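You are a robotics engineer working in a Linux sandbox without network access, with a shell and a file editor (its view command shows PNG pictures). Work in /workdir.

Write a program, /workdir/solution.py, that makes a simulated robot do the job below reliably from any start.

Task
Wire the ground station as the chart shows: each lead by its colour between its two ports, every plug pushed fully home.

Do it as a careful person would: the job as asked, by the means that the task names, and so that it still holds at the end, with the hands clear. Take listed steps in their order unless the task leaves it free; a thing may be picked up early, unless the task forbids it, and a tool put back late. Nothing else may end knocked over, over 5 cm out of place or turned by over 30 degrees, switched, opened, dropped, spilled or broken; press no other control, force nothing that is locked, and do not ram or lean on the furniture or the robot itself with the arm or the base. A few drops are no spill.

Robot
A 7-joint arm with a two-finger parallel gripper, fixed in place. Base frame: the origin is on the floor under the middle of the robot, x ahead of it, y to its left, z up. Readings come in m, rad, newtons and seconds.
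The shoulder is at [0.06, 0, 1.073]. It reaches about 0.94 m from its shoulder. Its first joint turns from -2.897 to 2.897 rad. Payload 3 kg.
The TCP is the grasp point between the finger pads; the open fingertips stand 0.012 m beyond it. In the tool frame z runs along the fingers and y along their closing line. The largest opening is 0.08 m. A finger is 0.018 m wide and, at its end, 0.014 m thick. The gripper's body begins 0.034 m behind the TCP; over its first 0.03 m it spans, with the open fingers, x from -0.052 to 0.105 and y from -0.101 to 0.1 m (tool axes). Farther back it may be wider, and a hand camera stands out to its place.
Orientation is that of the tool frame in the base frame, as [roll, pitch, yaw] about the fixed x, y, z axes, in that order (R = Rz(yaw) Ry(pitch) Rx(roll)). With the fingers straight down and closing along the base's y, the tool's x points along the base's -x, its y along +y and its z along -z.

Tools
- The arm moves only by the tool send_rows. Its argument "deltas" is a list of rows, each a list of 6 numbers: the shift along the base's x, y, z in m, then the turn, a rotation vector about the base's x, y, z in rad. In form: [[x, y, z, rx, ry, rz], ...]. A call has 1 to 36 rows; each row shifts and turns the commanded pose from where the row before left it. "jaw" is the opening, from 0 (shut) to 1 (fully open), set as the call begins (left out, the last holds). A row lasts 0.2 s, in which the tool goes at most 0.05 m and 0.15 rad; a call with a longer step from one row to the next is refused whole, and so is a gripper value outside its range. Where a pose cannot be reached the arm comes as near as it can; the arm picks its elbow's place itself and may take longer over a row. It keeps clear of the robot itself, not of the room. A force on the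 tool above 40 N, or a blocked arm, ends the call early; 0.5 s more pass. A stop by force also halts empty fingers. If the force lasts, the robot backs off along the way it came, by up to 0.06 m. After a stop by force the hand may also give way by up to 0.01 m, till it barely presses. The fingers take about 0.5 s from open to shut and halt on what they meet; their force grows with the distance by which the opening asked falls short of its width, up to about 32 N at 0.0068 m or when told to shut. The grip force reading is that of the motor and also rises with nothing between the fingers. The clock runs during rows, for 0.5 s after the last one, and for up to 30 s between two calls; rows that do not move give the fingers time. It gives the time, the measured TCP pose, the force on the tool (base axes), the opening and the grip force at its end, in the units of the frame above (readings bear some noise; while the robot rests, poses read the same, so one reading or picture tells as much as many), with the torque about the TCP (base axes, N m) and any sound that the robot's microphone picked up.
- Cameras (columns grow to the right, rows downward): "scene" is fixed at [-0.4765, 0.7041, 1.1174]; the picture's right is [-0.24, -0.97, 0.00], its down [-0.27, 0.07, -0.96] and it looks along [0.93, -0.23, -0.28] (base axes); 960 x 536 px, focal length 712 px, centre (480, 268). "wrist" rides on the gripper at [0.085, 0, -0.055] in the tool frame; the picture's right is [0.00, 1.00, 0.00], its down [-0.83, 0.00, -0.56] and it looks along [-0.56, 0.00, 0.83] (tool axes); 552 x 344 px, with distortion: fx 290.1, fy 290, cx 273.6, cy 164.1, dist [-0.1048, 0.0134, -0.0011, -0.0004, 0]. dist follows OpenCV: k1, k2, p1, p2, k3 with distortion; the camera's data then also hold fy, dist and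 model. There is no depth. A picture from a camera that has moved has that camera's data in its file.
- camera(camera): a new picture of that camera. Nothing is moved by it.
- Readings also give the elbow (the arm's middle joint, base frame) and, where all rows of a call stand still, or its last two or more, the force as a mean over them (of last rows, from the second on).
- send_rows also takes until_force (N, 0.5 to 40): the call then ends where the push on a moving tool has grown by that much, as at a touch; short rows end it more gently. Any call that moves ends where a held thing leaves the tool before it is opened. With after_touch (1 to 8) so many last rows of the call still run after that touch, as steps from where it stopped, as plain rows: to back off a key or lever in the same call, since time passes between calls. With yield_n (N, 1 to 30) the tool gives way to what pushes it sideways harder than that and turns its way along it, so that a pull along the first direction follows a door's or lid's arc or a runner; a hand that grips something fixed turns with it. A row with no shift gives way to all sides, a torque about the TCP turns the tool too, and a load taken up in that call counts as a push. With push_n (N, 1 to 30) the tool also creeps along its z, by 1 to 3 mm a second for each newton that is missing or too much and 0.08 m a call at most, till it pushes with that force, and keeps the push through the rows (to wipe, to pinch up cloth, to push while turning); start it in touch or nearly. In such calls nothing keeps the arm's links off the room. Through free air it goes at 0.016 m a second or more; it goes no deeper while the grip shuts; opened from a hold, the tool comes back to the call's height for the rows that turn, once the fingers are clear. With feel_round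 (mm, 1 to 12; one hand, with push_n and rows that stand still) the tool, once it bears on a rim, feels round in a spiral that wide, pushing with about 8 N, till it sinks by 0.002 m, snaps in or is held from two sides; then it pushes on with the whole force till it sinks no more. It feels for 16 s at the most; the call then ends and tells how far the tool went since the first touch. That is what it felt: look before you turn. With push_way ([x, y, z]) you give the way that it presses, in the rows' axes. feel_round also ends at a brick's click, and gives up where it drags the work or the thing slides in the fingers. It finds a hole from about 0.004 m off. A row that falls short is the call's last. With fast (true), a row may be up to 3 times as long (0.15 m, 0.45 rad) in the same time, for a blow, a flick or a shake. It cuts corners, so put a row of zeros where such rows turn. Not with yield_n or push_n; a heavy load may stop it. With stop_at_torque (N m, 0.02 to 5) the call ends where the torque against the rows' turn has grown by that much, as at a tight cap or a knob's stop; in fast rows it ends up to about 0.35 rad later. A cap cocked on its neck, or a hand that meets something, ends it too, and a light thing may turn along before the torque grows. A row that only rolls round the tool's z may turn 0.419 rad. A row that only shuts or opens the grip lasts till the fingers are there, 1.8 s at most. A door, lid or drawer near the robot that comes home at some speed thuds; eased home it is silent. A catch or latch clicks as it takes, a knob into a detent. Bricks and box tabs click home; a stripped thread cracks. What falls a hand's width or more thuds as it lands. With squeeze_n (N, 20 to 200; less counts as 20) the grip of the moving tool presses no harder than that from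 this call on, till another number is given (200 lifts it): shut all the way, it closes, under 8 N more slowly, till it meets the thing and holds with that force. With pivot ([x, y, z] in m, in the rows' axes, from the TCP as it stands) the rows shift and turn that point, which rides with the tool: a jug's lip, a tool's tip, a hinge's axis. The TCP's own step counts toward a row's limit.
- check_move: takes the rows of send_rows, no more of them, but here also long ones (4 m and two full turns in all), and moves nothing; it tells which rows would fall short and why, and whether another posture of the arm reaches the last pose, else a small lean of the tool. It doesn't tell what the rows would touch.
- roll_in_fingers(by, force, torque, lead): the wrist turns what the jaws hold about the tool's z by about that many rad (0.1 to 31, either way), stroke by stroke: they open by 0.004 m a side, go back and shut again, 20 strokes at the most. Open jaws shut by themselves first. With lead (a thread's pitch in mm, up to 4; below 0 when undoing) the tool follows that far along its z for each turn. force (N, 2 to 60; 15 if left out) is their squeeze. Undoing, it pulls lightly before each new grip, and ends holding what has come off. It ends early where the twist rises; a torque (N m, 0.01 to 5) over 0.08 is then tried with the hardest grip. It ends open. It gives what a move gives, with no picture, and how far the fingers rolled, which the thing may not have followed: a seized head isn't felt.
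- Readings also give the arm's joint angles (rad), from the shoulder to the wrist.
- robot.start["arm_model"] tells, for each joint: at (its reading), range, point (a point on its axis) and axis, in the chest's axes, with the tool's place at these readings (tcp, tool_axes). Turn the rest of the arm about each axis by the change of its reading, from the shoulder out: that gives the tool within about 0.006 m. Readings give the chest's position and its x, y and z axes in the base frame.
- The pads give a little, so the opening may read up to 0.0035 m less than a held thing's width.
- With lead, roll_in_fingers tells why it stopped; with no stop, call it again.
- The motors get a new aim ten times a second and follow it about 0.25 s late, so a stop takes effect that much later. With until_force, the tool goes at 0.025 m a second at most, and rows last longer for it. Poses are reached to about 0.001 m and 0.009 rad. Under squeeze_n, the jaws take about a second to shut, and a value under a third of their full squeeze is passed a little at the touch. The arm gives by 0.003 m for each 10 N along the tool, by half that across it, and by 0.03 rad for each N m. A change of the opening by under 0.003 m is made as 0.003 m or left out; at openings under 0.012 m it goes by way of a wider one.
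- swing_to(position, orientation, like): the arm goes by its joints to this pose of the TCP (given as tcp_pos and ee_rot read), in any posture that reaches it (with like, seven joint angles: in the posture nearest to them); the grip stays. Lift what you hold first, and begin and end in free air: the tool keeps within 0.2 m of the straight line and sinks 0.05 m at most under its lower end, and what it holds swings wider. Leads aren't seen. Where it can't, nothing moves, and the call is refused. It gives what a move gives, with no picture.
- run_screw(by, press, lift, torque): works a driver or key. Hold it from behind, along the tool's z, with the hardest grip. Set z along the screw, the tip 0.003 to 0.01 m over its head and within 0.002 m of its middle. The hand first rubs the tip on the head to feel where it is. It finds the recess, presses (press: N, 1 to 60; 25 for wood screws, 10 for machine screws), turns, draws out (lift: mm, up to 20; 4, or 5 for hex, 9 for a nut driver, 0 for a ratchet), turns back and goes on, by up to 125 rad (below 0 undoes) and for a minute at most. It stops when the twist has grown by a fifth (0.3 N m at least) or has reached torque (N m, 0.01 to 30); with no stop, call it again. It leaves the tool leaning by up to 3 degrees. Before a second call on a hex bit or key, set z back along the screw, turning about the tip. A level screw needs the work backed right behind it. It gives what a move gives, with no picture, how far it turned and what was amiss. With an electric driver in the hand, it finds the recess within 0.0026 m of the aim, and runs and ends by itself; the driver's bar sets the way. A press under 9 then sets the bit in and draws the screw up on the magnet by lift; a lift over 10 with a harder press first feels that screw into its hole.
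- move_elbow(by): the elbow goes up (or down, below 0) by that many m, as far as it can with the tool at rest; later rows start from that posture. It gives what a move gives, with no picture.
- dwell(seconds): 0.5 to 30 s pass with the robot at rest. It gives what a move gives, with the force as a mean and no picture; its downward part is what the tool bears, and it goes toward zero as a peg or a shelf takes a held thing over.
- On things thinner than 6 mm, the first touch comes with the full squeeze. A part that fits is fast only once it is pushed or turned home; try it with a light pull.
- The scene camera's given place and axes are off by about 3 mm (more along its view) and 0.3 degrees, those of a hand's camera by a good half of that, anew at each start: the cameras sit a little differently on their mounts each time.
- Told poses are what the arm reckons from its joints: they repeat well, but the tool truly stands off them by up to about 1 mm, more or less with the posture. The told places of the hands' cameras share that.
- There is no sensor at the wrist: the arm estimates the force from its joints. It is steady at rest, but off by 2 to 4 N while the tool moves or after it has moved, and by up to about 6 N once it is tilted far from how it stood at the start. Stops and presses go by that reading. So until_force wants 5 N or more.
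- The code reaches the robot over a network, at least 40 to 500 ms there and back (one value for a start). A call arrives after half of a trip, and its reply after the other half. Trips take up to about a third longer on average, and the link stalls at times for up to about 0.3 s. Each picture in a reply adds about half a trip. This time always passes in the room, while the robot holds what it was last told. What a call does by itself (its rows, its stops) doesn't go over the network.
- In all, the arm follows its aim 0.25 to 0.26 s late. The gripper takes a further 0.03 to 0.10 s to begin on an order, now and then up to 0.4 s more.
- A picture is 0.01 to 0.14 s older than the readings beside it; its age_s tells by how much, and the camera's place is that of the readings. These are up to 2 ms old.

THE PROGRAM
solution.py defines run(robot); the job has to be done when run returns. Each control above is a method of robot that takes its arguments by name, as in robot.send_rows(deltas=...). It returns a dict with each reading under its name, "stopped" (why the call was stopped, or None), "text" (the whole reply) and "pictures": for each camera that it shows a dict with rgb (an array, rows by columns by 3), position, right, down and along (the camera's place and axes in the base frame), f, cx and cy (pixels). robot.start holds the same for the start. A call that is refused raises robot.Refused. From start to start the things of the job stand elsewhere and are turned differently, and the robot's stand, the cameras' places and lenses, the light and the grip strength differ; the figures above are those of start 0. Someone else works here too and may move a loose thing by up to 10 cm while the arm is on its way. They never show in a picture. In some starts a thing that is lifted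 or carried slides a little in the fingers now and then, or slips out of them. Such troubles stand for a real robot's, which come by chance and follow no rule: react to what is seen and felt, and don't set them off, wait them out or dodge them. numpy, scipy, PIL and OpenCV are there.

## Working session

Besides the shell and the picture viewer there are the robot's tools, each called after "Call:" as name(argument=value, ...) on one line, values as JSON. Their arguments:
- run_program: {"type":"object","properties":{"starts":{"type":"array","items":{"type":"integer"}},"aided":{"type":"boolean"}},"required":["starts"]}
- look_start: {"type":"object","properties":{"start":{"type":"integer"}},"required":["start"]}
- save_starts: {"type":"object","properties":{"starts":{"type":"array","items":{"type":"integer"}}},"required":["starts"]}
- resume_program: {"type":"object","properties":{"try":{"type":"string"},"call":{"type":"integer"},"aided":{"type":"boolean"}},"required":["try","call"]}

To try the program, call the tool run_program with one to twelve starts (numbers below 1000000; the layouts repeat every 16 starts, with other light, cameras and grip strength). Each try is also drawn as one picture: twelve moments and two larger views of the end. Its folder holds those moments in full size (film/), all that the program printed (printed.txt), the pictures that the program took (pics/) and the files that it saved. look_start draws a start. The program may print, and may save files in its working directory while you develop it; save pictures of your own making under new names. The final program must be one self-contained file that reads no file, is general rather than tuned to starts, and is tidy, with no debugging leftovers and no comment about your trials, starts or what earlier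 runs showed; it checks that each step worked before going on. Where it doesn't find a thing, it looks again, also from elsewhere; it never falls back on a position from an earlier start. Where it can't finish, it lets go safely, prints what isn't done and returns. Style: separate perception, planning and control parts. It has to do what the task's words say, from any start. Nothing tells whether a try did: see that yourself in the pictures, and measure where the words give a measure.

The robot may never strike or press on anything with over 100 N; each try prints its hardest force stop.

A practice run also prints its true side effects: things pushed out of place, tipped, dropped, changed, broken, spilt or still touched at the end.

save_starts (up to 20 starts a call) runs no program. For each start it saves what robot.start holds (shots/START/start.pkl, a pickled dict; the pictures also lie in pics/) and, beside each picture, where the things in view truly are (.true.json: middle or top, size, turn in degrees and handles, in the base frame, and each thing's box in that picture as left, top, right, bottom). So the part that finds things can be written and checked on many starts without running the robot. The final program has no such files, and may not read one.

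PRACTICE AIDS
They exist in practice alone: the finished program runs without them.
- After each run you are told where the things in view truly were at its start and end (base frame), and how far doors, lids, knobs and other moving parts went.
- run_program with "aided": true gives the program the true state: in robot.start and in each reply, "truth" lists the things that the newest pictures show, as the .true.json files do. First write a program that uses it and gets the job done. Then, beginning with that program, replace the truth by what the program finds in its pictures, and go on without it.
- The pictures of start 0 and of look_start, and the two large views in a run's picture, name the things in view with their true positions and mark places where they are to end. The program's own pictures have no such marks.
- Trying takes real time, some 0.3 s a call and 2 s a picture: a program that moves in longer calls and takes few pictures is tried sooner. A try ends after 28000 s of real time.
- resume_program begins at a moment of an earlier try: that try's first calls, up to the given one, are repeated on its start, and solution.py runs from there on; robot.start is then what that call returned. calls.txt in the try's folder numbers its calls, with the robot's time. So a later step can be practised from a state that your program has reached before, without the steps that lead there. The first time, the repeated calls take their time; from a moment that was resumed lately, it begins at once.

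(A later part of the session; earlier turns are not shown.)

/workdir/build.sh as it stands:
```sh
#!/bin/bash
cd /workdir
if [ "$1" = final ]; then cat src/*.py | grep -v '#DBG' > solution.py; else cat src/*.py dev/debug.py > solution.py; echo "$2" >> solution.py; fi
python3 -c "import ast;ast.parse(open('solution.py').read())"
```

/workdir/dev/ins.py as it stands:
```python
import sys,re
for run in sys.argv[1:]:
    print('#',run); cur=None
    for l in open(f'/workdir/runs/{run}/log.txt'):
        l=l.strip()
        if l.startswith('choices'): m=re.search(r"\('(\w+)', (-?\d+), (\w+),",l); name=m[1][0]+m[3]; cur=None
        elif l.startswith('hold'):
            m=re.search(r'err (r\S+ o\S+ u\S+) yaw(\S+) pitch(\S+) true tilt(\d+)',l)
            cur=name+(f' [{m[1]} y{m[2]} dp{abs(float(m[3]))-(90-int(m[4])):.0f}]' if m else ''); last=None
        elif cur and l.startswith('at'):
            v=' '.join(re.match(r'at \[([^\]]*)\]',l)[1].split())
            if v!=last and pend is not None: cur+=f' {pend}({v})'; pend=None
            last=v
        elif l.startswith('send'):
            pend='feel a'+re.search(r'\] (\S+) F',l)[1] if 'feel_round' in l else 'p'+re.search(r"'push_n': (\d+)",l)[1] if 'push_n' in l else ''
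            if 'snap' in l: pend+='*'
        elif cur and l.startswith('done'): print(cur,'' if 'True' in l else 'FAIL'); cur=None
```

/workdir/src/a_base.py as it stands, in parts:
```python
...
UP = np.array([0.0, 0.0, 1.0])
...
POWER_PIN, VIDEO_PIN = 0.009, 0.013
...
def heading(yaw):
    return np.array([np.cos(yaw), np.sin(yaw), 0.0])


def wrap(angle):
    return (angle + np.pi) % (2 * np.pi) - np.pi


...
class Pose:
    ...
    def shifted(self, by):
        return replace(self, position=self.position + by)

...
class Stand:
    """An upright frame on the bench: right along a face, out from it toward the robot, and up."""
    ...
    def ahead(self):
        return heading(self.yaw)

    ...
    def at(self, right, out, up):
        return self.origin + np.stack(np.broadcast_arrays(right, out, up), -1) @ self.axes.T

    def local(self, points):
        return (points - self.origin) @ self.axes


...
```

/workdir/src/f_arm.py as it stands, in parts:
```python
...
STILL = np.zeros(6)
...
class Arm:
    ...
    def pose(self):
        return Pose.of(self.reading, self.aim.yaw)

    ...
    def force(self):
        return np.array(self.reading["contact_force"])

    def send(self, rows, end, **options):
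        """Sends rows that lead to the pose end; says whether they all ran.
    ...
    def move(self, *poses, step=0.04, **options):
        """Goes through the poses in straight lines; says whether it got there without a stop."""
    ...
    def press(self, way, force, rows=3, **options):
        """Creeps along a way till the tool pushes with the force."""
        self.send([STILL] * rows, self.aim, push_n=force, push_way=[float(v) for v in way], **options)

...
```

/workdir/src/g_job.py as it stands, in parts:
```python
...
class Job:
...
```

Call:
run_program(starts=[160,162,164,165,167,170,168,172])

```text
start 160: the program ran to its end; ended at 852 s after 414 calls; force stops 0; side effects: none; picture: runs/017_start160/film.png
truly, at the start (base frame, m): red lead middle [0.127, 0.741, 0.743]; red plug middle [0.238, 0.794, 0.746], turned -78.0 degrees; red plug middle [0.25, 0.736, 0.746], turned -78.0 degrees; white lead middle [0.247, 0.607, 0.743]; white plug middle [0.339, 0.693, 0.746], turned -61.0 degrees; white plug middle [0.368, 0.64, 0.746], turned -61.0 degrees; green lead middle [0.322, 0.484, 0.743]; green plug middle [0.412, 0.568, 0.746], turned -61.0 degrees; green plug middle [0.441, 0.516, 0.746], turned -61.0 degrees; yellow lead middle [0.313, 0.341, 0.741]; yellow plug middle [0.37, 0.452, 0.746], turned -41.0 degrees; yellow plug middle [0.415, 0.413, 0.746], turned -41.0 degrees; blue lead middle [0.53, 0.271, 0.743]; blue plug middle [0.614, 0.362, 0.746], turned -57.0 degrees; blue plug middle [0.646, 0.311, 0.746], turned -57.0 degrees
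truly, at the end (base frame, m): red lead middle [0.495, 0.467, 0.767]; red plug middle [0.658, 0.432, 0.776], turned -45.0 degrees; red plug middle [0.463, 0.627, 0.776], turned 146.0 degrees; white lead middle [0.557, 0.371, 0.757]; white plug middle [0.589, 0.504, 0.776], turned -45.0 degrees; white plug middle [0.694, 0.4, 0.776], turned -45.0 degrees; green lead middle [0.267, 0.66, 0.757]; green plug middle [0.302, 0.788, 0.776], turned -45.0 degrees; green plug middle [0.398, 0.692, 0.776], turned -45.0 degrees; yellow lead middle [0.385, 0.587, 0.759]; yellow plug middle [0.337, 0.756, 0.776], turned -45.0 degrees; yellow plug middle [0.556, 0.537, 0.776], turned -45.0 degrees; blue lead middle [0.395, 0.532, 0.756]; blue plug middle [0.43, 0.66, 0.776], turned -45.0 degrees; blue plug middle [0.522, 0.568, 0.776], turned -45.0 degrees
All five leads are wired as the chart shows.
seated 10 t 852.1 surveys 15

start 162: the program ran to its end; ended at 806 s after 401 calls; force stops 0; side effects: none; picture: runs/017_start162/film.png
truly, at the start (base frame, m): red lead middle [0.0, 0.548, 0.744]; red plug middle [0.085, 0.64, 0.746], turned -56.0 degrees; red plug middle [0.115, 0.587, 0.747], turned -56.0 degrees; white lead middle [0.107, 0.541, 0.743]; white plug middle [0.213, 0.608, 0.746], turned -72.0 degrees; white plug middle [0.233, 0.551, 0.746], turned -72.0 degrees; green lead middle [0.226, 0.358, 0.743]; green plug middle [0.249, 0.479, 0.746], turned -25.0 degrees; green plug middle [0.303, 0.454, 0.746], turned -25.0 degrees; yellow lead middle [0.301, 0.316, 0.743]; yellow plug middle [0.347, 0.433, 0.746], turned -35.0 degrees; yellow plug middle [0.396, 0.398, 0.746], turned -35.0 degrees; blue lead middle [0.405, 0.199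, 0.743]; blue plug middle [0.495, 0.284, 0.746], turned -61.0 degrees; blue plug middle [0.524, 0.231, 0.746], turned -61.0 degrees
truly, at the end (base frame, m): red lead middle [0.35, 0.393, 0.763]; red plug middle [0.322, 0.556, 0.776], turned -45.0 degrees; red plug middle [0.517, 0.361, 0.776], turned -45.0 degrees; white lead middle [0.429, 0.302, 0.764]; white plug middle [0.552, 0.329, 0.776], turned -75.0 degrees; white plug middle [0.448, 0.433, 0.776], turned -45.0 degrees; green lead middle [0.126, 0.589, 0.756]; green plug middle [0.16, 0.718, 0.776], turned -45.0 degrees; green plug middle [0.256, 0.621, 0.776], turned -45.0 degrees; yellow lead middle [0.244, 0.516, 0.76]; yellow plug middle [0.196, 0.685, 0.776], turned -45.0 degrees; yellow plug middle [0.415, 0.466, 0.776], turned -45.0 degrees; blue lead middle [0.254, 0.461, 0.756]; blue plug middle [0.289, 0.589, 0.776], turned -45.0 degrees; blue plug middle [0.381, 0.497, 0.776], turned -45.0 degrees
All five leads are wired as the chart shows.
seated 10 t 805.8 surveys 14

start 164: the program ran to its end; ended at 800 s after 400 calls; force stops 0; side effects: none; picture: runs/017_start164/film.png
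truly, at the start (base frame, m): red lead middle [0.033, 0.517, 0.743]; red plug middle [0.063, 0.636, 0.746], turned -29.0 degrees; red plug middle [0.116, 0.607, 0.746], turned -29.0 degrees; white lead middle [0.137, 0.433, 0.744]; white plug middle [0.165, 0.555, 0.746], turned -24.0 degrees; white plug middle [0.219, 0.529, 0.746], turned -30.0 degrees; green lead middle [0.182, 0.392, 0.743]; green plug middle [0.245, 0.497, 0.746], turned -41.0 degrees; green plug middle [0.287, 0.456, 0.746], turned -45.0 degrees; yellow lead middle [0.309, 0.31, 0.743]; yellow plug middle [0.356, 0.427, 0.746], turned -36.0 degrees; yellow plug middle [0.404, 0.392, 0.746], turned -36.0 degrees; blue lead middle [0.345, 0.173, 0.743]; blue plug middle [0.389, 0.287, 0.746], turned -35.0 degrees; blue plug middle [0.438, 0.253, 0.746], turned -35.0 degrees
truly, at the end (base frame, m): red lead middle [0.354, 0.396, 0.767]; red plug middle [0.517, 0.361, 0.776], turned -45.0 degrees; red plug middle [0.322, 0.556, 0.776], turned 133.0 degrees; white lead middle [0.416, 0.301, 0.756]; white plug middle [0.447, 0.433, 0.776], turned -45.0 degrees; white plug middle [0.552, 0.329, 0.776], turned -45.0 degrees; green lead middle [0.126, 0.589, 0.756]; green plug middle [0.16, 0.718, 0.776], turned -45.0 degrees; green plug middle [0.256, 0.621, 0.776], turned -45.0 degrees; yellow lead middle [0.244, 0.516, 0.759]; yellow plug middle [0.196, 0.685, 0.776], turned -45.0 degrees; yellow plug middle [0.415, 0.466, 0.776], turned -45.0 degrees; blue lead middle [0.253, 0.463, 0.756]; blue plug middle [0.289, 0.589, 0.776], turned -45.0 degrees; blue plug middle [0.381, 0.497, 0.776], turned -45.0 degrees
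All five leads are wired as the chart shows.
seated 10 t 800.1 surveys 14

start 165: the program ran to its end; ended at 925 s after 415 calls; force stops 0; side effects: none; picture: runs/017_start165/film.png
truly, at the start (base frame, m): red lead middle [0.211, 0.582, 0.743]; red plug middle [0.279, 0.686, 0.746], turned -47.0 degrees; red plug middle [0.319, 0.641, 0.746], turned -47.0 degrees; white lead middle [0.222, 0.477, 0.743]; white plug middle [0.336, 0.531, 0.746], turned -79.0 degrees; white plug middle [0.348, 0.472, 0.746], turned -79.0 degrees; green lead middle [0.366, 0.386, 0.744]; green plug middle [0.406, 0.506, 0.746], turned -31.0 degrees; green plug middle [0.457, 0.466, 0.747], turned -37.0 degrees; yellow lead middle [0.407, 0.371, 0.743]; yellow plug middle [0.505, 0.45, 0.746], turned -65.0 degrees; yellow plug middle [0.528, 0.395, 0.746], turned -60.0 degrees; blue lead middle [0.554, 0.143, 0.743]; blue plug middle [0.559, 0.266, 0.746], turned -16.0 degrees; blue plug middle [0.617, 0.249, 0.746], turned -16.0 degrees
truly, at the end (base frame, m): red lead middle [0.495, 0.396, 0.766]; red plug middle [0.658, 0.361, 0.775], turned -45.0 degrees; red plug middle [0.463, 0.556, 0.776], turned 136.0 degrees; white lead middle [0.557, 0.301, 0.757]; white plug middle [0.589, 0.433, 0.776], turned -45.0 degrees; white plug middle [0.694, 0.329, 0.776], turned -45.0 degrees; green lead middle [0.267, 0.591, 0.754]; green plug middle [0.302, 0.717, 0.776], turned -45.0 degrees; green plug middle [0.398, 0.621, 0.775], turned -45.0 degrees; yellow lead middle [0.386, 0.516, 0.759]; yellow plug middle [0.337, 0.685, 0.776], turned -45.0 degrees; yellow plug middle [0.556, 0.466, 0.776], turned -45.0 degrees; blue lead middle [0.394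, 0.462, 0.757]; blue plug middle [0.43, 0.589, 0.776], turned -45.0 degrees; blue plug middle [0.522, 0.497, 0.776], turned -45.0 degrees
All five leads are wired as the chart shows.
seated 10 t 924.8 surveys 15

start 167: the program ran to its end; ended at 1108 s after 509 calls; force stops 0; side effects: none; picture: runs/017_start167/film.png
truly, at the start (base frame, m): red lead middle [0.13, 0.524, 0.743]; red plug middle [0.224, 0.604, 0.746], turned -64.0 degrees; red plug middle [0.25, 0.55, 0.746], turned -64.0 degrees; white lead middle [0.259, 0.413, 0.743]; white plug middle [0.295, 0.533, 0.746], turned -31.0 degrees; white plug middle [0.346, 0.503, 0.746], turned -31.0 degrees; green lead middle [0.367, 0.372, 0.743]; green plug middle [0.437, 0.474, 0.746], turned -49.0 degrees; green plug middle [0.476, 0.429, 0.746], turned -49.0 degrees; yellow lead middle [0.462, 0.219, 0.744]; yellow plug middle [0.459, 0.343, 0.746], turned -12.0 degrees; yellow plug middle [0.517, 0.333, 0.746], turned -14.0 degrees; blue lead middle [0.514, 0.189, 0.744]; blue plug middle [0.613, 0.277, 0.746], turned -57.0 degrees; blue plug middle [0.624, 0.213, 0.746], turned -57.0 degrees
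truly, at the end (base frame, m): red lead middle [0.461, 0.361, 0.762]; red plug middle [0.623, 0.326, 0.776], turned -45.0 degrees; red plug middle [0.428, 0.521, 0.776], turned -55.0 degrees; white lead middle [0.522, 0.265, 0.757]; white plug middle [0.554, 0.398, 0.776], turned -45.0 degrees; white plug middle [0.658, 0.293, 0.776], turned -45.0 degrees; green lead middle [0.235, 0.551, 0.755]; green plug middle [0.266, 0.682, 0.776], turned -45.0 degrees; green plug middle [0.363, 0.586, 0.776], turned -45.0 degrees; yellow lead middle [0.352, 0.484, 0.765]; yellow plug middle [0.521, 0.431, 0.776], turned 135.0 degrees; yellow plug middle [0.302, 0.65, 0.776], turned -45.0 degrees; blue lead middle [0.364, 0.441, 0.758]; blue plug middle [0.487, 0.461, 0.775], turned -45.0 degrees; blue plug middle [0.395, 0.553, 0.776], turned -45.0 degrees
All five leads are wired as the chart shows.
seated 10 t 1108.0 surveys 18

start 170: the program ran to its end; ended at 897 s after 444 calls; force stops 0; side effects: none; picture: runs/017_start170/film.png
truly, at the start (base frame, m): red lead middle [0.125, 0.749, 0.743]; red plug middle [0.223, 0.825, 0.746], turned -67.0 degrees; red plug middle [0.247, 0.77, 0.746], turned -67.0 degrees; white lead middle [0.332, 0.513, 0.745]; white plug middle [0.343, 0.639, 0.746], turned -17.0 degrees; white plug middle [0.399, 0.617, 0.746], turned -18.0 degrees; green lead middle [0.358, 0.466, 0.743]; green plug middle [0.448, 0.55, 0.746], turned -58.0 degrees; green plug middle [0.477, 0.497, 0.746], turned -63.0 degrees; yellow lead middle [0.439, 0.364, 0.743]; yellow plug middle [0.53, 0.45, 0.746], turned -60.0 degrees; yellow plug middle [0.56, 0.398, 0.746], turned -60.0 degrees; blue lead middle [0.5, 0.273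, 0.743]; blue plug middle [0.597, 0.349, 0.746], turned -66.0 degrees; blue plug middle [0.621, 0.294, 0.746], turned -66.0 degrees
truly, at the end (base frame, m): red lead middle [0.495, 0.467, 0.765]; red plug middle [0.658, 0.432, 0.776], turned -45.0 degrees; red plug middle [0.463, 0.627, 0.775], turned 58.0 degrees; white lead middle [0.557, 0.372, 0.757]; white plug middle [0.589, 0.504, 0.776], turned -45.0 degrees; white plug middle [0.694, 0.4, 0.776], turned -45.0 degrees; green lead middle [0.269, 0.659, 0.756]; green plug middle [0.302, 0.788, 0.776], turned -45.0 degrees; green plug middle [0.398, 0.692, 0.776], turned -45.0 degrees; yellow lead middle [0.385, 0.587, 0.759]; yellow plug middle [0.337, 0.756, 0.776], turned -45.0 degrees; yellow plug middle [0.556, 0.537, 0.776], turned -45.0 degrees; blue lead middle [0.395, 0.533, 0.756]; blue plug middle [0.43, 0.66, 0.776], turned -45.0 degrees; blue plug middle [0.522, 0.568, 0.776], turned -45.0 degrees
All five leads are wired as the chart shows.
seated 10 t 897.0 surveys 15

start 168: the program ran to its end; ended at 910 s after 454 calls; force stops 0; side effects: none; picture: runs/017_start168/film.png
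truly, at the start (base frame, m): red lead middle [0.433, 0.198, 0.743]; red plug middle [0.556, 0.188, 0.746], turned -109.0 degrees; red plug middle [0.537, 0.131, 0.746], turned -109.0 degrees; white lead middle [0.513, 0.036, 0.743]; white plug middle [0.631, 0.079, 0.746], turned -84.0 degrees; white plug middle [0.637, 0.019, 0.746], turned -84.0 degrees; green lead middle [0.442, -0.085, 0.743]; green plug middle [0.564, -0.069, 0.746], turned -96.0 degrees; green plug middle [0.558, -0.129, 0.746], turned -96.0 degrees; yellow lead middle [0.426, -0.25, 0.744]; yellow plug middle [0.543, -0.203, 0.746], turned -83.0 degrees; yellow plug middle [0.549, -0.255, 0.746], turned -77.0 degrees; blue lead middle [0.43, -0.307, 0.744]; blue plug middle [0.553, -0.332, 0.746], turned -114.0 degrees; blue plug middle [0.523, -0.383, 0.746], turned -117.0 degrees
truly, at the end (base frame, m): red lead middle [0.581, -0.169, 0.766]; red plug middle [0.671, -0.31, 0.776], turned -90.0 degrees; red plug middle [0.671, -0.034, 0.776], turned -85.0 degrees; white lead middle [0.557, -0.283, 0.757]; white plug middle [0.673, -0.21, 0.776], turned -90.0 degrees; white plug middle [0.673, -0.358, 0.776], turned -90.0 degrees; green lead middle [0.555, 0.128, 0.755]; green plug middle [0.67, 0.194, 0.775], turned -90.0 degrees; green plug middle [0.67, 0.058, 0.775], turned -90.0 degrees; yellow lead middle [0.59, -0.009, 0.768]; yellow plug middle [0.673, -0.164, 0.776], turned 90.0 degrees; yellow plug middle [0.673, 0.146, 0.776], turned -90.0 degrees; blue lead middle [0.558, -0.057, 0.768]; blue plug middle [0.671, 0.012, 0.776], turned 90.0 degrees; blue plug middle [0.671, -0.118, 0.776], turned -90.0 degrees
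All five leads are wired as the chart shows.
seated 10 t 910.0 surveys 16

start 172: the program ran to its end; ended at 830 s after 429 calls; force stops 0; side effects: none; picture: runs/017_start172/film.png
truly, at the start (base frame, m): red lead middle [0.148, 0.615, 0.743]; red plug middle [0.178, 0.734, 0.746], turned -28.0 degrees; red plug middle [0.231, 0.706, 0.746], turned -28.0 degrees; white lead middle [0.225, 0.484, 0.743]; white plug middle [0.257, 0.605, 0.746], turned -29.0 degrees; white plug middle [0.31, 0.577, 0.746], turned -29.0 degrees; green lead middle [0.359, 0.436, 0.743]; green plug middle [0.381, 0.557, 0.746], turned -28.0 degrees; green plug middle [0.434, 0.528, 0.746], turned -28.0 degrees; yellow lead middle [0.334, 0.327, 0.743]; yellow plug middle [0.391, 0.438, 0.746], turned -41.0 degrees; yellow plug middle [0.436, 0.399, 0.746], turned -41.0 degrees; blue lead middle [0.45, 0.2, 0.743]; blue plug middle [0.485, 0.318, 0.746], turned -31.0 degrees; blue plug middle [0.537, 0.287, 0.746], turned -31.0 degrees
truly, at the end (base frame, m): red lead middle [0.424, 0.461, 0.76]; red plug middle [0.392, 0.627, 0.776], turned -45.0 degrees; red plug middle [0.587, 0.432, 0.776], turned -45.0 degrees; white lead middle [0.487, 0.371, 0.756]; white plug middle [0.518, 0.504, 0.776], turned -45.0 degrees; white plug middle [0.623, 0.4, 0.776], turned -45.0 degrees; green lead middle [0.209, 0.657, 0.772]; green plug middle [0.327, 0.692, 0.776], turned 135.0 degrees; green plug middle [0.231, 0.788, 0.776], turned -45.0 degrees; yellow lead middle [0.315, 0.587, 0.759]; yellow plug middle [0.267, 0.756, 0.776], turned -45.0 degrees; yellow plug middle [0.486, 0.537, 0.776], turned -45.0 degrees; blue lead middle [0.323, 0.533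, 0.756]; blue plug middle [0.36, 0.66, 0.776], turned -45.0 degrees; blue plug middle [0.452, 0.568, 0.776], turned -45.0 degrees
All five leads are wired as the chart shows.
seated 10 t 829.9 surveys 15
```

```bash
cd /workdir; dev/brief.sh 017_start160 017_start162 017_start164 017_start165 017_start167 017_start168 017_start170 017_start172 | grep -v "p20\* OK g-\?[0-9.]*$" | grep -v "None c[0-9.]* NOTE rest \[[^]]*\] *\(HOIST\)\? *$" | cut -c1-200
```

```text
# 017_start160

m14 0/0 0:-0.3/92 1:-0.6/91 2:-0.3/90 3:-0.3/92 4:-1.9/94 5:-1.0/93 6:-1.2/89 7:-1.5/94 8:-0.2/92 9:-1.2/93
# 017_start162

m13 0/0 0:0.0/93 1:-0.3/92 2:-0.0/90 3:0.2/93 4:-1.7/94 5:-0.4/94 6:-0.5/90 7:-0.5/94 8:-0.7/93 9:-1.0/93
# 017_start164

m0 10/10 red@-11>None c0.1 NOTE swing [ 1.2 -0.4 -0.   2.4  0.   1.2  0.4] None NOTE rest [-230.  162.]
m9 4/4 white@-123>7 c0.2 NOTE HOIST [566. 108.] p20 p30 p30* OK g1.2
m13 0/0 NOTE swing [ 1.2 -0.4 -0.   2.4  0.   1.2  0.4] None 0:-0.1/93 1:-0.5/91 2:-0.2/92 3:0.2/94 4:-2.0/95 5:-1.1/94 6:-1.0/89 7:-0.9/93 8:-0.8/92 9:-1.7/93
# 017_start165

m14 0/0 0:-0.4/93 1:-0.9/92 2:-0.1/91 3:-0.3/93 4:-2.1/92 5:-1.4/94 6:-1.4/89 7:-1.5/94 8:-0.8/93 9:-2.0/93
# 017_start167

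m5 9/9
m14 2/2 red@-171>8 c0.0 NOTE HOIST [281. 108.] p20 p30 p30 FAIL g4.4 REFUSED 0.0121 NOTE rest [473. 152.]
m17 0/0 0:-0.5/93 1:-1.0/92 2:-0.8/92 3:-0.7/92 4:-2.2/93 5:-0.3/93 6:-1.1/89 7:-1.4/94 8:-0.5/92 9:-1.6/94
# 017_start168
 NOTE swing [-0.2 -0.4  0.   2.4 -0.   1.2 -0.2] None
m6 8/8 yellow@450>1 c0.0 NOTE HOIST [348. 109.] p20* OK g-0.6 NOTE swing [-0.2 -0.4  0.   2.4 -0.   1.2 -0.2] None
m10 4/4 white@-119>7 c0.0 NOTE swing [-0.2 -0.4  0.   2.4 -0.   1.2 -0.2] None NOTE HOIST [566. 108.] p20 p30* OK g-0.2
m11 3/3 white@553>9 c0.2 p20 p30 p30 FAIL g3.5 REFUSED 0.0122 NOTE rest [493. 162.]
m14 1/1 red@327>4 c0.3 p20* OK g-0.6 NOTE swing [-0.2 -0.4  0.   2.4 -0.   1.2 -0.2] None
m15 0/0 0:-0.0/93 1:-0.5/92 2:0.1/92 3:0.2/93 4:-2.3/92 5:-0.9/94 6:-0.8/89 7:-0.9/94 8:-0.8/92 9:-1.3/92
# 017_start170

m3 10/10 green@272>0 c0.0 p20 p30 p30 FAIL g4.3 REFUSED 0.012 NOTE rest [  7. 162.]
m14 0/0 0:-0.3/91 1:-0.9/91 2:-0.2/89 3:-0.2/92 4:-1.5/93 5:-1.4/94 6:-1.6/90 7:-1.4/94 8:-0.9/92 9:-1.3/93
# 017_start172

m14 0/0 0:-0.5/92 1:-0.9/92 2:-0.1/91 3:-0.3/92 4:-1.8/94 5:-0.7/94 6:-0.9/90 7:-1.2/94 8:-0.4/92 9:-1.3/94
```

```bash
cd /workdir; ls runs/017_start167/film | tail -4; python3 - <<'E'
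from PIL import Image
import glob
ts=[]
for s in (160,162,164,165,167,168,170,172):
    im=Image.open(f'/workdir/runs/017_start{s}/film.png'); 
    p=sorted(glob.glob(f'/workdir/runs/017_start{s}/film/*'))
    ts.append(Image.open(p[-1]).convert('RGB'))
print([t.size for t in ts], p)
E
```

```text
08_635s.png
09_881s.png
10_984s.png
11_1108s.png
[(640, 400), (640, 400), (640, 400), (640, 400), (640, 400), (640, 400), (640, 400), (640, 400)] ['/workdir/runs/017_start172/film/00_0s.png', '/workdir/runs/017_start172/film/01_25s.png', '/workdir/runs/017_start172/film/02_66s.png', '/workdir/runs/017_start172/film/03_99s.png', '/workdir/runs/017_start172/film/04_129s.png', '/workdir/runs/017_start172/film/05_169s.png', '/workdir/runs/017_start172/film/06_247s.png', '/workdir/runs/017_start172/film/07_313s.png', '/workdir/runs/017_start172/film/08_390s.png', '/workdir/runs/017_start172/film/09_488s.png', '/workdir/runs/017_start172/film/10_652s.png', '/workdir/runs/017_start172/film/11_830s.png']
```

```bash
cd /workdir; python3 dev/ins.py 017_start170 017_start168 017_start167 017_start164 | grep -v "p20\*" | cut -c1-220; awk '/== map 3 /,/== map 4 /' runs/017_start170/log.txt | cut -c1-210 | sed -n 1,45p
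```

```text
# 017_start170
g0 (-0.3 13.9 -0.1) (-0.4 9.1 -2.6) p20(-0.3 5.9 -2.1) (-0.1 6. -2.3) p30(-0.8 4.6 -1.8) (-0.4 4.8 -2.1) p30(-0.6 4.3 -1.9) (-0.5 4.3 -2.) FAIL
# 017_start168
w7 (0.1 19.1 -0.2) (-0.6 9.7 -1.1) p20(-0.3 1.6 -0.9) (-0.4 1.6 -1.1) p30*(-0.3 -0.4 -0.4) (-0.4 -0.2 -0.5) 
w9 (-0.1 18.2 0.2) (-0.4 10.9 -0.9) p20(-0.4 5. -1.) (-0.5 5. -1.) p30(0. 3.5 -0.5) (-0.1 3.6 -0.7) p30(-0.1 3.5 -0.5) (-0.1 3.5 -0.6) FAIL
# 017_start167
r8 (0.5 12.7 -1.1) (-0.2 8.4 -2.6) p20(-0.2 5.6 -2.5) p30(-0. 4.7 -2.5) (-0.1 4.8 -2.6) p30(-0. 4.4 -2.4) (-0. 4.4 -2.5) FAIL
# 017_start164
w7 (0.3 18.1 0.4) (-0.2 12. 0.5) p20(-0.3 5.7 0.7) (-0.2 6.1 0.8) p30(-0.4 3. 0.3) p30*(-0.4 1.1 0.1) (-0.4 1.2 -0.) 
== map 3 10 r(-236,222 y48 m95) r(-173,156 y32 m92) g(330,94 y-18 m91) g(273,78 y-13 m91) b(577,137 y-22 m92) b(521,115 y-21 m90) y(458,109 y-15 m92) y(401,93 y-15 m92) w(-120,147 y-8 m88) w(-48,182 y-16 m89)
 choices [('green', 272, 0, 0, 0.0)]
 send 8 {'jaw': 0.6} t 216.3 err [-0.3 -0.8 -0.1] 0.005 F [ 0.1 -0.5 -2.2] w 0.048   q [ 0.8  0.6  0.2  1.9 -0.4  0.5  0.7] 
  pic 29
 closer (272,79 y-14 m93) [-1.3 -0.4 -0.2] 
 grasp 0.0 [-0.24  0.2   0.  ] 0.015
 send 3 {'jaw': 0.29} t 218.2 err [ 1.  -0.4 -0.3] 0.005 F [ 1.1  0.2 -1.4] w 0.023   q [ 0.8  0.7  0.1  1.8 -0.4  0.4  0.7] 
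 send 1 {} t 219.1 err [ 0.6 -0.4 -0.9] 0.005 F [ 1.4 -0.6 -1.1] w 0.023   q [ 0.8  0.7  0.1  1.8 -0.4  0.4  0.7] 
 send 1 {'until_force': 7} t 221.2 err [ 1.1 -0.8 -0.6] 0.005 F [ 0.7 -0.4  0.2] w 0.023   q [ 0.8  0.8  0.1  1.8 -0.4  0.4  0.7] 
 send 1 {'jaw': 0.0} t 222.4 err [ 1.  -0.9 -0.7] 0.005 F [ 0.8 -0.6 -0.2] w 0.012   q [ 0.8  0.8  0.1  1.8 -0.4  0.4  0.7] 
 hold [ 0.5  0.  -8.4] -11
 send 1 {'until_force': 7} t 223.7 err [ 0.8 -1.1 -0.5] 0.005 F [ 0.7 -1.  -1.4] w 0.012   q [ 0.8  0.8  0.1  1.8 -0.4  0.4  0.7] 
 send 2 {'until_force': 7} t 226.4 err [ 1.  -0.3 -0.7] 0.005 F [ 1.   0.3 -1.7] w 0.012   q [ 0.8  0.6  0.1  2.  -0.4  0.4  0.7] 
 send 7 {'until_force': 7} t 238.0 err [ 0.8 -0.9 -0.5] 0.008 F [ 0.5 -1.1 -0.7] w 0.012   q [ 1.1  1.   0.3  1.2 -0.2  1.1  0.6] 
 send 3 {'until_force': 7} t 241.4 err [0.6 0.1 0.4] 0.007 F [-0.6 -1.5 -1.2] w 0.012   q [ 1.2  1.1  0.2  1.2 -0.4  0.8  0.7] 
 send 1 {'until_force': 7} t 243.0 err [ 0.7 -0.5  0.1] 0.007 F [-0.3 -0.7 -0.7] w 0.012   q [ 1.2  1.2  0.2  1.  -0.4  0.8  0.7] 
 send 1 {} t 244.0 err [ 1.2 -0.2 -0.1] 0.008 F [ 0.8 -0.4 -1. ] w 0.012   q [ 1.2  1.2  0.2  1.  -0.4  0.8  0.7] 
 send 1 {} t 244.9 err [ 0.5 -0.4 -0.2] 0.008 F [ 1.3 -0.2 -1.3] w 0.012   q [ 1.2  1.2  0.2  1.  -0.4  0.8  0.7] 
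  at [-0.3 13.9 -0.1] [ 1.1 -0.8 -1.3] 0
 send 1 {'until_force': 7} t 246.2 err [-6.7 -7.5 -2.7] 0.01 F [-1.4 -1.5 -3.1] w 0.012  stopped in row 1: the force on the tool changed by as much as was asked; the commanded pose now lies on the row's line, a
  at [-0.4  9.1 -2.6] [ 0.1  2.1 -3.1] 0
 send 8 {'push_n': 20} t 248.5 err [2.4 2.2 0.5] 0.015 F [-11.2 -17.4  -0.1] w 0.012   q [ 1.2  1.3  0.2  0.8 -0.4  0.9  0.7] 
  at [-0.3  5.9 -2.1] [ 4.4 20.2 -0.1] [-10.  -15.   -0.6]
  at [-0.3  5.9 -2.1] [ 4.4 20.2 -0.1] [-10.  -15.   -0.6]
 send 1 {} t 249.4 err [ 1.7  2.4 -0.2] 0.013 F [-5.4 -1.3 -5.8] w 0.012   q [ 1.2  1.2  0.2  0.9 -0.4  0.9  0.7] 
  at [-0.1  6.  -2.3] [-2.9  4.7 -5.8] 0
 send 1 {} t 250.3 err [-0.  -0.1 -1.3] 0.009 F [-4.8  0.1 -6.9] w 0.012   q [ 1.2  1.2  0.2  0.9 -0.4  0.9  0.7] 
 send 10 {'push_n': 30} t 253.0 err [ 0.6  1.5 -0.7] 0.027 F [-18.  -30.    1.4] w 0.012   q [ 1.2  1.3  0.2  0.8 -0.4  0.9  0.7] 
  at [-0.8  4.6 -1.8] [ 8.5 33.9  1.4] [-16.4 -24.8   0.2]
 send 1 {} t 253.9 err [ 2.8  4.1 -0.5] 0.027 F [-7.9 -3.  -5.1] w 0.012   q [ 1.2  1.2  0.2  0.9 -0.4  0.9  0.7] 
  at [-0.4  4.8 -2.1] [-3.5  7.7 -5.1] 0
 send 1 {} t 254.8 err [-0.   0.  -1.1] 0.008 F [-7.7 -1.3 -8. ] w 0.012   q [ 1.2  1.2  0.2  0.9 -0.4  0.9  0.7] 
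 send 10 {'push_n': 30} t 257.6 err [ 0.1  0.6 -0.9] 0.014 F [-17.7 -23.4  -0.6] w 0.012   q [ 1.2  1.3  0.2  0.8 -0.4  0.9  0.7] 
  at [-0.6  4.3 -1.9] [ 4.1 29.1 -0.6] [-17.8 -23.4  -0.8]
 send 1 {} t 258.6 err [ 2.8  3.4 -0. ] 0.007 F [-10.9  -4.1  -4.6] w 0.012   q [ 1.2  1.2  0.2  0.9 -0.4  0.9  0.7] 
  at [-0.5  4.3 -2. ] [-4.8 10.6 -4.6] 0
 done False  0.0043
 send 3 {} t 259.9 err [5.5 0.8 4.6] 0.023 F [ 0.2  0.3 -0.7] w 0.012   q [ 1.2  1.1  0.2  1.1 -0.4  0.8  0.7] 
 REFUSED 0.012
 send 2 {'until_force': 7} t 263.8 err [ 0.6  0.7 -0.5] 0.0 F [ 1.4  0.5 -1.7] w 0.012   q [ 1.2  0.9  0.2  1.5 -0.4  0.6  0.8] 
NOTE rest [  7. 162.] 
 send 1 {'until_force': 7} t 265.8 err [ 0.8  0.5 -0.5] 0.004 F [ 0.1  0.  -0.5] w 0.012   q [ 1.2  0.8  0.2  1.7 -0.4  0.6  0.9] 
 send 2 {'until_force': 7} t 268.4 err [-0.2  0.9  0. ] 0.004 F [ 1.  -0.6 -1.5] w 0.012   q [ 1.2  0.8  0.2  1.7 -0.5  0.5  0.9] 
 send 1 {'until_force': 7} t 269.9 err [0.2 0.3 0.4] 0.007 F [ 1.4 -0.6 -0.1] w 0.012  stopped in row 1: the force on the tool changed by as much as was asked; the commanded pose now lies on the row's line, as 
 send 1 {'until_force': 7} t 270.8 err [0.3 0.4 0.3] 0.009 F [ 1.  -0.8  1.9] w 0.012   q [ 1.2  0.9  0.1  1.7 -0.5  0.5  0.9] 
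```

```bash
cd /workdir; cat > dev/jams.py <<'E'
import sys,re,glob
for run in sorted(glob.glob('/workdir/runs/01[4-9]*'))+sorted(glob.glob('/workdir/runs/02*')):
    try: L=open(run+'/log.txt').read().split('\n')
    except: continue
    calls=open(run+'/calls.txt').read().split('\n')
    t=None;first=None
    for l in L:
        s=l.strip()
        if s.startswith('choices'): name=s; first=None
        if s.startswith('send'): t=re.search(r' t (\S+)',s)[1]
        if s.startswith('at') and first is None: first=(t,s[:24])
        if s.startswith('done False'):
            c=[x for x in calls if re.search(r'\b'+re.escape(first[0])+r'\b',x)]
            print(run.split('/')[-1],name[10:30],first,c[:2])
E
python3 dev/jams.py | cut -c1-220; head -3 runs/017_start170/calls.txt
```

```text
014_start118 'white', 541, 9, 0,  ('663.4', 'at [ 0.2 15.9  0.1] [-1.') ['332 663.4 s send_rows']
015_start129 'blue', 306, 5, 0, 0 ('569.0', 'at [-0.5 13.5 -0.4] [-0.') ['276 569.0 s send_rows']
015_start131 'white', -47, 7, 0,  ('607.7', 'at [-0.3 15.6  0.1] [ 0.') ['282 607.7 s send_rows']
016_start144 'red', 240, 4, 0, 2. ('1014.9', 'at [-0.3 16.2  0.3] [-3.') ['515 1014.9 s send_rows']
016_start149 'yellow', 321, 6, 0, ('591.1', 'at [ 1.1 18.2 -0.4] [ 0.') ['291 591.1 s send_rows']
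016_start149 'white', -109, 7, 0, ('1021.2', 'at [ 0.1 18.4  0.1] [-0.') ['490 1021.2 s send_rows']
017_start167 'red', -171, 8, 0, 0 ('914.5', 'at [ 0.5 12.7 -1.1] [ 0.') ['411 914.5 s send_rows']
017_start168 'white', 553, 9, 0,  ('679.3', 'at [-0.1 18.2  0.2] [-0.') ['329 679.3 s send_rows']
017_start170 'green', 272, 0, 0,  ('244.9', 'at [-0.3 13.9 -0.1] [ 1.') ['112 244.9 s send_rows']
1 4.4 s send_rows
2 4.6 s camera
3 8.0 s send_rows
```

```bash
cd /workdir; cat > dev/rock.py <<'E'

JAMS={663.4:('white',(0.2,15.9,0.1)),569.0:('blue',(-0.5,13.5,-0.4)),607.7:('white',(-0.3,15.6,0.1)),1014.9:('red',(-0.3,16.2,0.3)),
591.1:('yellow',(1.1,18.2,-0.4)),1021.2:('white',(0.1,18.4,0.1)),914.5:('red',(0.5,12.7,-1.1)),679.3:('white',(-0.1,18.2,0.2)),244.9:('green',(-0.3,13.9,-0.1))}
def run(robot):
    t=robot.start['time_s']; colour,off=JAMS[min(JAMS,key=lambda k:abs(k-t))]
    job=Job(robot); arm=job.arm; p=arm.pose; ahead=heading(p.yaw)
    S=Stand(p.position,p.yaw); home=replace(p,position=S.at(*(-np.array(off)*1e-3))); H=Stand(home.position,p.yaw)
    pin=VIDEO_PIN if colour in('white','yellow') else POWER_PIN
    def truth(tag):
        T=[x for x in robot.camera(camera='wrist').get('truth') or [] if x['name']==colour+' plug']
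        if T:
            x=min(T,key=lambda x:np.linalg.norm(x['centre']-arm.pose.position))
            print(tag,'true',(H.local(np.array(x['centre']))*1e3).round(1),'yaw',round(np.degrees(wrap(np.radians(x['yaw']+90)-p.yaw))),'tilt',x['tilt'])
    def show(tag): print(tag,(H.local(arm.pose.position)*1e3).round(1),(arm.force@H.axes).round(1),(np.array(arm.reading['moment'])@H.axes).round(2),round(arm.pose.tilt,2),arm.sounds)
    gap=lambda:(home.position-arm.pose.position)@ahead
    show('ready'); truth('')
    arm.move(arm.aim.shifted((gap()+0.001)*ahead),until_force=7); show('touch')
    arm.press(ahead,20,rows=8); show('p20'); truth('')
    dz=H.local(arm.pose.position)[2]; sign=-1 if dz>0 else 1
    for k in (1,1,1,-5,-1):
        if 'snap' in arm.sounds: break
        pivot=(0.014+pin)*ahead-0.008*UP
        rows=[np.append(np.zeros(3),-np.sign(k)*sign*0.025*H.right)]*(2*abs(k))+[STILL]*4
        arm.send(rows,arm.aim,push_n=20,push_way=ahead.tolist(),pivot=pivot.tolist()); show(f'rock{k}')
    truth('end')
E
./build.sh dev "$(cat dev/rock.py)"
```

```text
(no output)
```

Call:
resume_program(try="017_start170", call=112, aided=true)

```text
start 170: the program crashed; ended at 251 s after 5 calls; force stops 0; side effects: ground green lead a is still touched; picture: runs/018_start170/film.png
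truly, at the start (base frame, m): red lead middle [0.125, 0.749, 0.743]; red plug middle [0.223, 0.825, 0.746], turned -67.0 degrees; red plug middle [0.247, 0.77, 0.746], turned -67.0 degrees; white lead middle [0.332, 0.513, 0.745]; white plug middle [0.343, 0.639, 0.746], turned -17.0 degrees; white plug middle [0.399, 0.617, 0.746], turned -18.0 degrees; green lead middle [0.358, 0.466, 0.743]; green plug middle [0.448, 0.55, 0.746], turned -58.0 degrees; green plug middle [0.477, 0.497, 0.746], turned -63.0 degrees; yellow lead middle [0.439, 0.364, 0.743]; yellow plug middle [0.53, 0.45, 0.746], turned -60.0 degrees; yellow plug middle [0.56, 0.398, 0.746], turned -60.0 degrees; blue lead middle [0.5, 0.273, 0.743]; blue plug middle [0.597, 0.349, 0.746], turned -66.0 degrees; blue plug middle [0.621, 0.294, 0.746], turned -66.0 degrees
truly, at the end (base frame, m): red lead middle [0.032, 0.69, 0.743]; red plug middle [0.078, 0.81, 0.746], turned -13.0 degrees; white lead middle [0.029, 0.686, 0.746]; white plug middle [0.123, 0.779, 0.747], turned -52.0 degrees; white plug middle [0.15, 0.704, 0.746], turned -61.0 degrees; green lead middle [0.312, 0.612, 0.748]; green plug middle [0.3, 0.787, 0.774], turned -45.0 degrees; green plug middle [0.473, 0.5, 0.746], turned -111.0 degrees; yellow lead middle [0.439, 0.364, 0.743]; yellow plug middle [0.53, 0.45, 0.746], turned -60.0 degrees; yellow plug middle [0.56, 0.398, 0.746], turned -60.0 degrees; blue lead middle [0.5, 0.273, 0.743]; blue plug middle [0.597, 0.349, 0.746], turned -66.0 degrees; blue plug middle [0.621, 0.294, 0.746], turned -66.0 degrees; wiring chart middle [0.637, 0.809, 0.963], turned -45.0 degrees
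ready [-0.3 13.9 -0.1] [ 1.1 -0.8 -1.3] [ 0.01 -0.13  0.08] 0.2 
 true [ -0.3  11.1 -11.2] yaw 0 tilt 98
touch [-0.4  9.4 -2.3] [ 1.1  1.7 -3.9] [-0.19 -0.04  0.03] 0.2 
p20 [-0.6  6.  -2.1] [ 6.  20.4 -0.1] [-0.1   0.08 -0.1 ] 0.19 
 true [ -0.3   2.6 -13.2] yaw 0 tilt 97
Traceback (most recent call last):
  File "solution.py", line 1730, in run
    arm.send(rows,arm.aim,push_n=20,push_way=ahead.tolist(),pivot=pivot.tolist()); show(f'rock{k}')
    ~~~~~~~~^^^^^^^^^^^^^^^^^^^^^^^^^^^^^^^^^^^^^^^^^^^^^^^^^^^^^^^^^^^^^^^^^^^^^
  File "solution.py", line 1222, in send
    LOG(' send',len(rows),{k:round(v,2) for k,v in options.items() if k!='push_way'},'t',self.reading['time_s'],'err',((self.pose.position-end.position)*1e3).round(1),round(self.pose.angle_to(end),3),'F',self.force.round(1),'w',self.opening,self.reading.get('heard') or '',(self.reading['stopped'] or '')[:150],'q',np.round(self.reading['joint angles'],1),self.reading.get('out of reach, approached as far as the arm can') and 'SHORT '+self.reading.get('out of reach, approached as far as the arm can') or '')  #DBG
                             ~~~~~^^^^^
TypeError: type list doesn't define __round__ method
```

```bash
cd /workdir; sed -i "s/if k!='push_way'}/if k not in('push_way','pivot')}/" src/f_arm.py; ./build.sh dev "$(cat dev/rock.py)"
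```

```text
(no output)
```

Call:
resume_program(try="017_start170", call=112, aided=true)

```text
start 170: the program ran to its end; ended at 255 s after 9 calls; force stops 0; side effects: ground green lead a is still touched; picture: runs/019_start170/film.png
truly, at the start (base frame, m): red lead middle [0.125, 0.749, 0.743]; red plug middle [0.223, 0.825, 0.746], turned -67.0 degrees; red plug middle [0.247, 0.77, 0.746], turned -67.0 degrees; white lead middle [0.332, 0.513, 0.745]; white plug middle [0.343, 0.639, 0.746], turned -17.0 degrees; white plug middle [0.399, 0.617, 0.746], turned -18.0 degrees; green lead middle [0.358, 0.466, 0.743]; green plug middle [0.448, 0.55, 0.746], turned -58.0 degrees; green plug middle [0.477, 0.497, 0.746], turned -63.0 degrees; yellow lead middle [0.439, 0.364, 0.743]; yellow plug middle [0.53, 0.45, 0.746], turned -60.0 degrees; yellow plug middle [0.56, 0.398, 0.746], turned -60.0 degrees; blue lead middle [0.5, 0.273, 0.743]; blue plug middle [0.597, 0.349, 0.746], turned -66.0 degrees; blue plug middle [0.621, 0.294, 0.746], turned -66.0 degrees
truly, at the end (base frame, m): red lead middle [0.032, 0.69, 0.743]; red plug middle [0.078, 0.81, 0.746], turned -13.0 degrees; white lead middle [0.029, 0.686, 0.746]; white plug middle [0.123, 0.779, 0.747], turned -52.0 degrees; white plug middle [0.15, 0.704, 0.746], turned -61.0 degrees; green lead middle [0.313, 0.613, 0.747]; green plug middle [0.301, 0.788, 0.773], turned -46.0 degrees; green plug middle [0.473, 0.5, 0.746], turned -111.0 degrees; yellow lead middle [0.439, 0.364, 0.743]; yellow plug middle [0.53, 0.45, 0.746], turned -60.0 degrees; yellow plug middle [0.56, 0.398, 0.746], turned -60.0 degrees; blue lead middle [0.5, 0.273, 0.743];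 blue plug middle [0.597, 0.349, 0.746], turned -66.0 degrees; blue plug middle [0.621, 0.294, 0.746], turned -66.0 degrees; wiring chart middle [0.637, 0.809, 0.963], turned -45.0 degrees
ready [-0.3 13.9 -0.1] [ 1.1 -0.8 -1.3] [ 0.01 -0.13  0.08] 0.2 
 true [ -0.3  11.1 -11.2] yaw 0 tilt 98
touch [-0.2 10.  -2.1] [-0.6  1.5 -4. ] [-0.19 -0.08  0.02] 0.19 
p20 [-0.4  5.8 -2. ] [ 5.6 21.  -0.6] [-0.14  0.01 -0.19] 0.19 
 true [ -0.3   2.6 -13.2] yaw 0 tilt 97
rock1 [-0.5  3.9 -0.8] [ 6.2 17.6 -1.6] [-0.11 -0.04 -0.15] 0.14 
rock1 [0.  1.4 0. ] [ 1.3  5.9 -3.6] [-0.12 -0.04  0.  ] 0.11 
rock1 [0.  1.4 0. ] [ 1.1  6.2 -3.3] [-0.11 -0.04  0.  ] 0.11 
rock-5 [-0.5  1.  -2. ] [ 8.3 25.1  3. ] [-0.13 -0.12  0.07] 0.21 snap
end true [ -0.3  -1.7 -13.2] yaw -1 tilt 98
```

Call:
resume_program(try="017_start168", call=329, aided=true)

```text
start 168: the program ran to its end; ended at 685 s after 6 calls; force stops 0; side effects: ground white lead b is still touched; picture: runs/020_start168/film.png
truly, at the start (base frame, m): red lead middle [0.433, 0.198, 0.743]; red plug middle [0.556, 0.188, 0.746], turned -109.0 degrees; red plug middle [0.537, 0.131, 0.746], turned -109.0 degrees; white lead middle [0.513, 0.036, 0.743]; white plug middle [0.631, 0.079, 0.746], turned -84.0 degrees; white plug middle [0.637, 0.019, 0.746], turned -84.0 degrees; green lead middle [0.442, -0.085, 0.743]; green plug middle [0.564, -0.069, 0.746], turned -96.0 degrees; green plug middle [0.558, -0.129, 0.746], turned -96.0 degrees; yellow lead middle [0.426, -0.25, 0.744]; yellow plug middle [0.543, -0.203, 0.746], turned -83.0 degrees; yellow plug middle [0.549, -0.255, 0.746], turned -77.0 degrees; blue lead middle [0.43, -0.307, 0.744]; blue plug middle [0.553, -0.332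, 0.746], turned -114.0 degrees; blue plug middle [0.523, -0.383, 0.746], turned -117.0 degrees
truly, at the end (base frame, m): red lead middle [0.414, 0.353, 0.743]; red plug middle [0.523, 0.422, 0.746], turned -64.0 degrees; red plug middle [0.528, 0.366, 0.746], turned -73.0 degrees; white lead middle [0.556, -0.283, 0.756]; white plug middle [0.673, -0.21, 0.776], turned -90.0 degrees; white plug middle [0.673, -0.358, 0.775], turned -90.0 degrees; green lead middle [0.555, 0.128, 0.755]; green plug middle [0.67, 0.194, 0.775], turned -90.0 degrees; green plug middle [0.67, 0.058, 0.775], turned -90.0 degrees; yellow lead middle [0.59, -0.008, 0.768]; yellow plug middle [0.673, -0.164, 0.776], turned 90.0 degrees; yellow plug middle [0.673, 0.146, 0.776], turned -90.0 degrees; blue lead middle [0.557, -0.057, 0.768]; blue plug middle [0.671, 0.012, 0.776], turned 90.0 degrees; blue plug middle [0.671, -0.118, 0.776], turned -90.0 degrees; wiring chart middle [0.924, -0.03, 0.963], turned -91.0 degrees
ready [-0.1 18.2  0.2] [-0.8  1.   0.2] [0.01 0.29 0.04] 0.2 
 true [ -0.4  15.4 -10.1] yaw 0 tilt 94
touch [-0.4  9.7 -1.3] [-0.3  3.7 -3.4] [-0.07  0.04  0.02] 0.2 
p20 [-0.3  5.5 -1. ] [-2.1 20.1  1.9] [0.15 0.18 0.07] 0.19 
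 true [ -0.4   2.4 -11.1] yaw 0 tilt 94
rock1 [-0.3 -1.1  0. ] [-0.5  8.6 -1.7] [-0.01  0.29  0.03] 0.15 snap
end true [ -0.4  -3.6 -10.1] yaw 0 tilt 92
```

Call:
resume_program(try="015_start129", call=276, aided=true)

```text
start 129: the program ran to its end; ended at 585 s after 10 calls; force stops 0; side effects: ground blue lead b is still touched; ground yellow lead is still touched; picture: runs/021_start129/film.png
truly, at the start (base frame, m): red lead middle [0.153, 0.617, 0.743]; red plug middle [0.259, 0.681, 0.746], turned -73.0 degrees; red plug middle [0.276, 0.623, 0.746], turned -73.0 degrees; white lead middle [0.25, 0.504, 0.743]; white plug middle [0.359, 0.568, 0.746], turned -73.0 degrees; white plug middle [0.376, 0.511, 0.746], turned -73.0 degrees; green lead middle [0.358, 0.406, 0.743]; green plug middle [0.435, 0.503, 0.746], turned -52.0 degrees; green plug middle [0.471, 0.455, 0.746], turned -52.0 degrees; yellow lead middle [0.438, 0.269, 0.744]; yellow plug middle [0.466, 0.39, 0.746], turned -31.0 degrees; yellow plug middle [0.519, 0.366, 0.746], turned -29.0 degrees; blue lead middle [0.47, 0.233, 0.744]; blue plug middle [0.584, 0.285, 0.746], turned -78.0 degrees; blue plug middle [0.589, 0.23, 0.746], turned -74.0 degrees
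truly, at the end (base frame, m): red lead middle [0.019, 0.648, 0.743]; red plug middle [0.035, 0.775, 0.746], turned -14.0 degrees; red plug middle [0.084, 0.745, 0.746], turned -24.0 degrees; white lead middle [0.104, 0.574, 0.743]; white plug middle [0.114, 0.703, 0.746], turned -15.0 degrees; white plug middle [0.171, 0.677, 0.746], turned -23.0 degrees; green lead middle [0.269, 0.589, 0.755]; green plug middle [0.302, 0.718, 0.776], turned -45.0 degrees; green plug middle [0.398, 0.621, 0.776], turned -45.0 degrees; yellow lead middle [0.434, 0.541, 0.771]; yellow plug middle [0.337, 0.685, 0.776], turned -44.0 degrees; yellow plug middle [0.556, 0.466, 0.776], turned -46.0 degrees; blue lead middle [0.391, 0.466, 0.756]; blue plug middle [0.43, 0.589, 0.776], turned -45.0 degrees; blue plug middle [0.521, 0.495, 0.773], turned -45.0 degrees; wiring chart middle [0.637, 0.741, 0.963], turned -46.0 degrees
ready [-0.5 13.5 -0.4] [-0.3 -0.4  0.5] [0.15 0.27 0.1 ] 0.2 
 true [-0.4 11.7 -8.9] yaw 0 tilt 90
touch [ 0.1  5.9 -0.3] [0.5 1.3 1.7] [ 0.1  -0.06 -0.14] 0.19 
p20 [-0.2  1.2 -0.1] [ 0.2 20.8  6.9] [-0.06  0.08 -0.14] 0.18 
 true [ 0.4 -0.4 -8.9] yaw 0 tilt 89
rock1 [0.2 0.6 1. ] [ 0.9 20.1  6.2] [-0.09  0.12 -0.13] 0.14 
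rock1 [-0.1  0.1  1.7] [ 0.2 20.1  7.4] [ 0.02  0.11 -0.18] 0.09 
rock1 [-0.1 -0.4  2.2] [ 0.8 19.   5. ] [ 0.11  0.17 -0.07] 0.04 
rock-5 [ 0.1  1.8 -2.7] [ 3.  22.7  6.8] [-0.08 -0.16 -0.11] 0.28 
rock-1 [ 0.1  2.6 -3.8] [ 2.3 18.2  5.6] [-0.25 -0.09 -0.1 ] 0.33 
end true [  0.4  -0.4 -11.9] yaw 0 tilt 99
```

Call:
resume_program(try="016_start149", call=291, aided=true)

```text
start 149: the program ran to its end; ended at 599 s after 7 calls; force stops 0; side effects: ground yellow lead b is still touched; picture: runs/022_start149/film.png
truly, at the start (base frame, m): red lead middle [0.211, 0.582, 0.743]; red plug middle [0.279, 0.686, 0.746], turned -47.0 degrees; red plug middle [0.319, 0.641, 0.746], turned -47.0 degrees; white lead middle [0.222, 0.477, 0.743]; white plug middle [0.336, 0.531, 0.746], turned -79.0 degrees; white plug middle [0.348, 0.472, 0.746], turned -79.0 degrees; green lead middle [0.366, 0.386, 0.744]; green plug middle [0.406, 0.506, 0.746], turned -31.0 degrees; green plug middle [0.457, 0.466, 0.747], turned -37.0 degrees; yellow lead middle [0.407, 0.371, 0.743]; yellow plug middle [0.505, 0.45, 0.746], turned -65.0 degrees; yellow plug middle [0.528, 0.395, 0.746], turned -60.0 degrees; blue lead middle [0.554, 0.143, 0.743]; blue plug middle [0.559, 0.266, 0.746], turned -16.0 degrees; blue plug middle [0.617, 0.249, 0.746], turned -16.0 degrees
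truly, at the end (base frame, m): red plug middle [0.091, 0.75, 0.746], turned -12.0 degrees; white lead middle [0.109, 0.594, 0.743]; white plug middle [0.137, 0.722, 0.746], turned -20.0 degrees; white plug middle [0.184, 0.687, 0.746], turned -28.0 degrees; green lead middle [0.267, 0.59, 0.755]; green plug middle [0.302, 0.717, 0.775], turned -45.0 degrees; green plug middle [0.398, 0.621, 0.776], turned -45.0 degrees; yellow lead middle [0.385, 0.516, 0.759]; yellow plug middle [0.337, 0.685, 0.776], turned -45.0 degrees; yellow plug middle [0.557, 0.466, 0.776], turned -45.0 degrees; blue lead middle [0.554, 0.143, 0.743]; blue plug middle [0.559, 0.266, 0.746], turned -16.0 degrees; blue plug middle [0.617, 0.249, 0.746], turned -16.0 degrees; wiring chart middle [0.645, 0.734, 0.963], turned -46.0 degrees
ready [ 1.1 18.2 -0.4] [ 0.8 -1.2  0.3] [-0.37 -0.2  -0.03] 0.2 
 true [ 2.4 15.4 -9.7] yaw 0 tilt 94
touch [-0.3 11.4 -1.2] [-0.6  1.1 -0.1] [-0.09 -0.16 -0.23] 0.19 
p20 [-0.4  5.3 -1.1] [-1.1 20.4  4.4] [-0.34 -0.03 -0.17] 0.18 
 true [  0.9   2.6 -10.7] yaw 0 tilt 94
rock1 [-0.7  0.3 -0.3] [-2.6 12.6  1.3] [-0.36  0.08 -0.2 ] 0.14 
rock1 [-0.5 -1.8  0.9] [-2.9 22.2  2.5] [-0.18  0.08 -0.17] 0.09 snap
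end true [ 0.9 -4.4 -8.7] yaw 0 tilt 89
```

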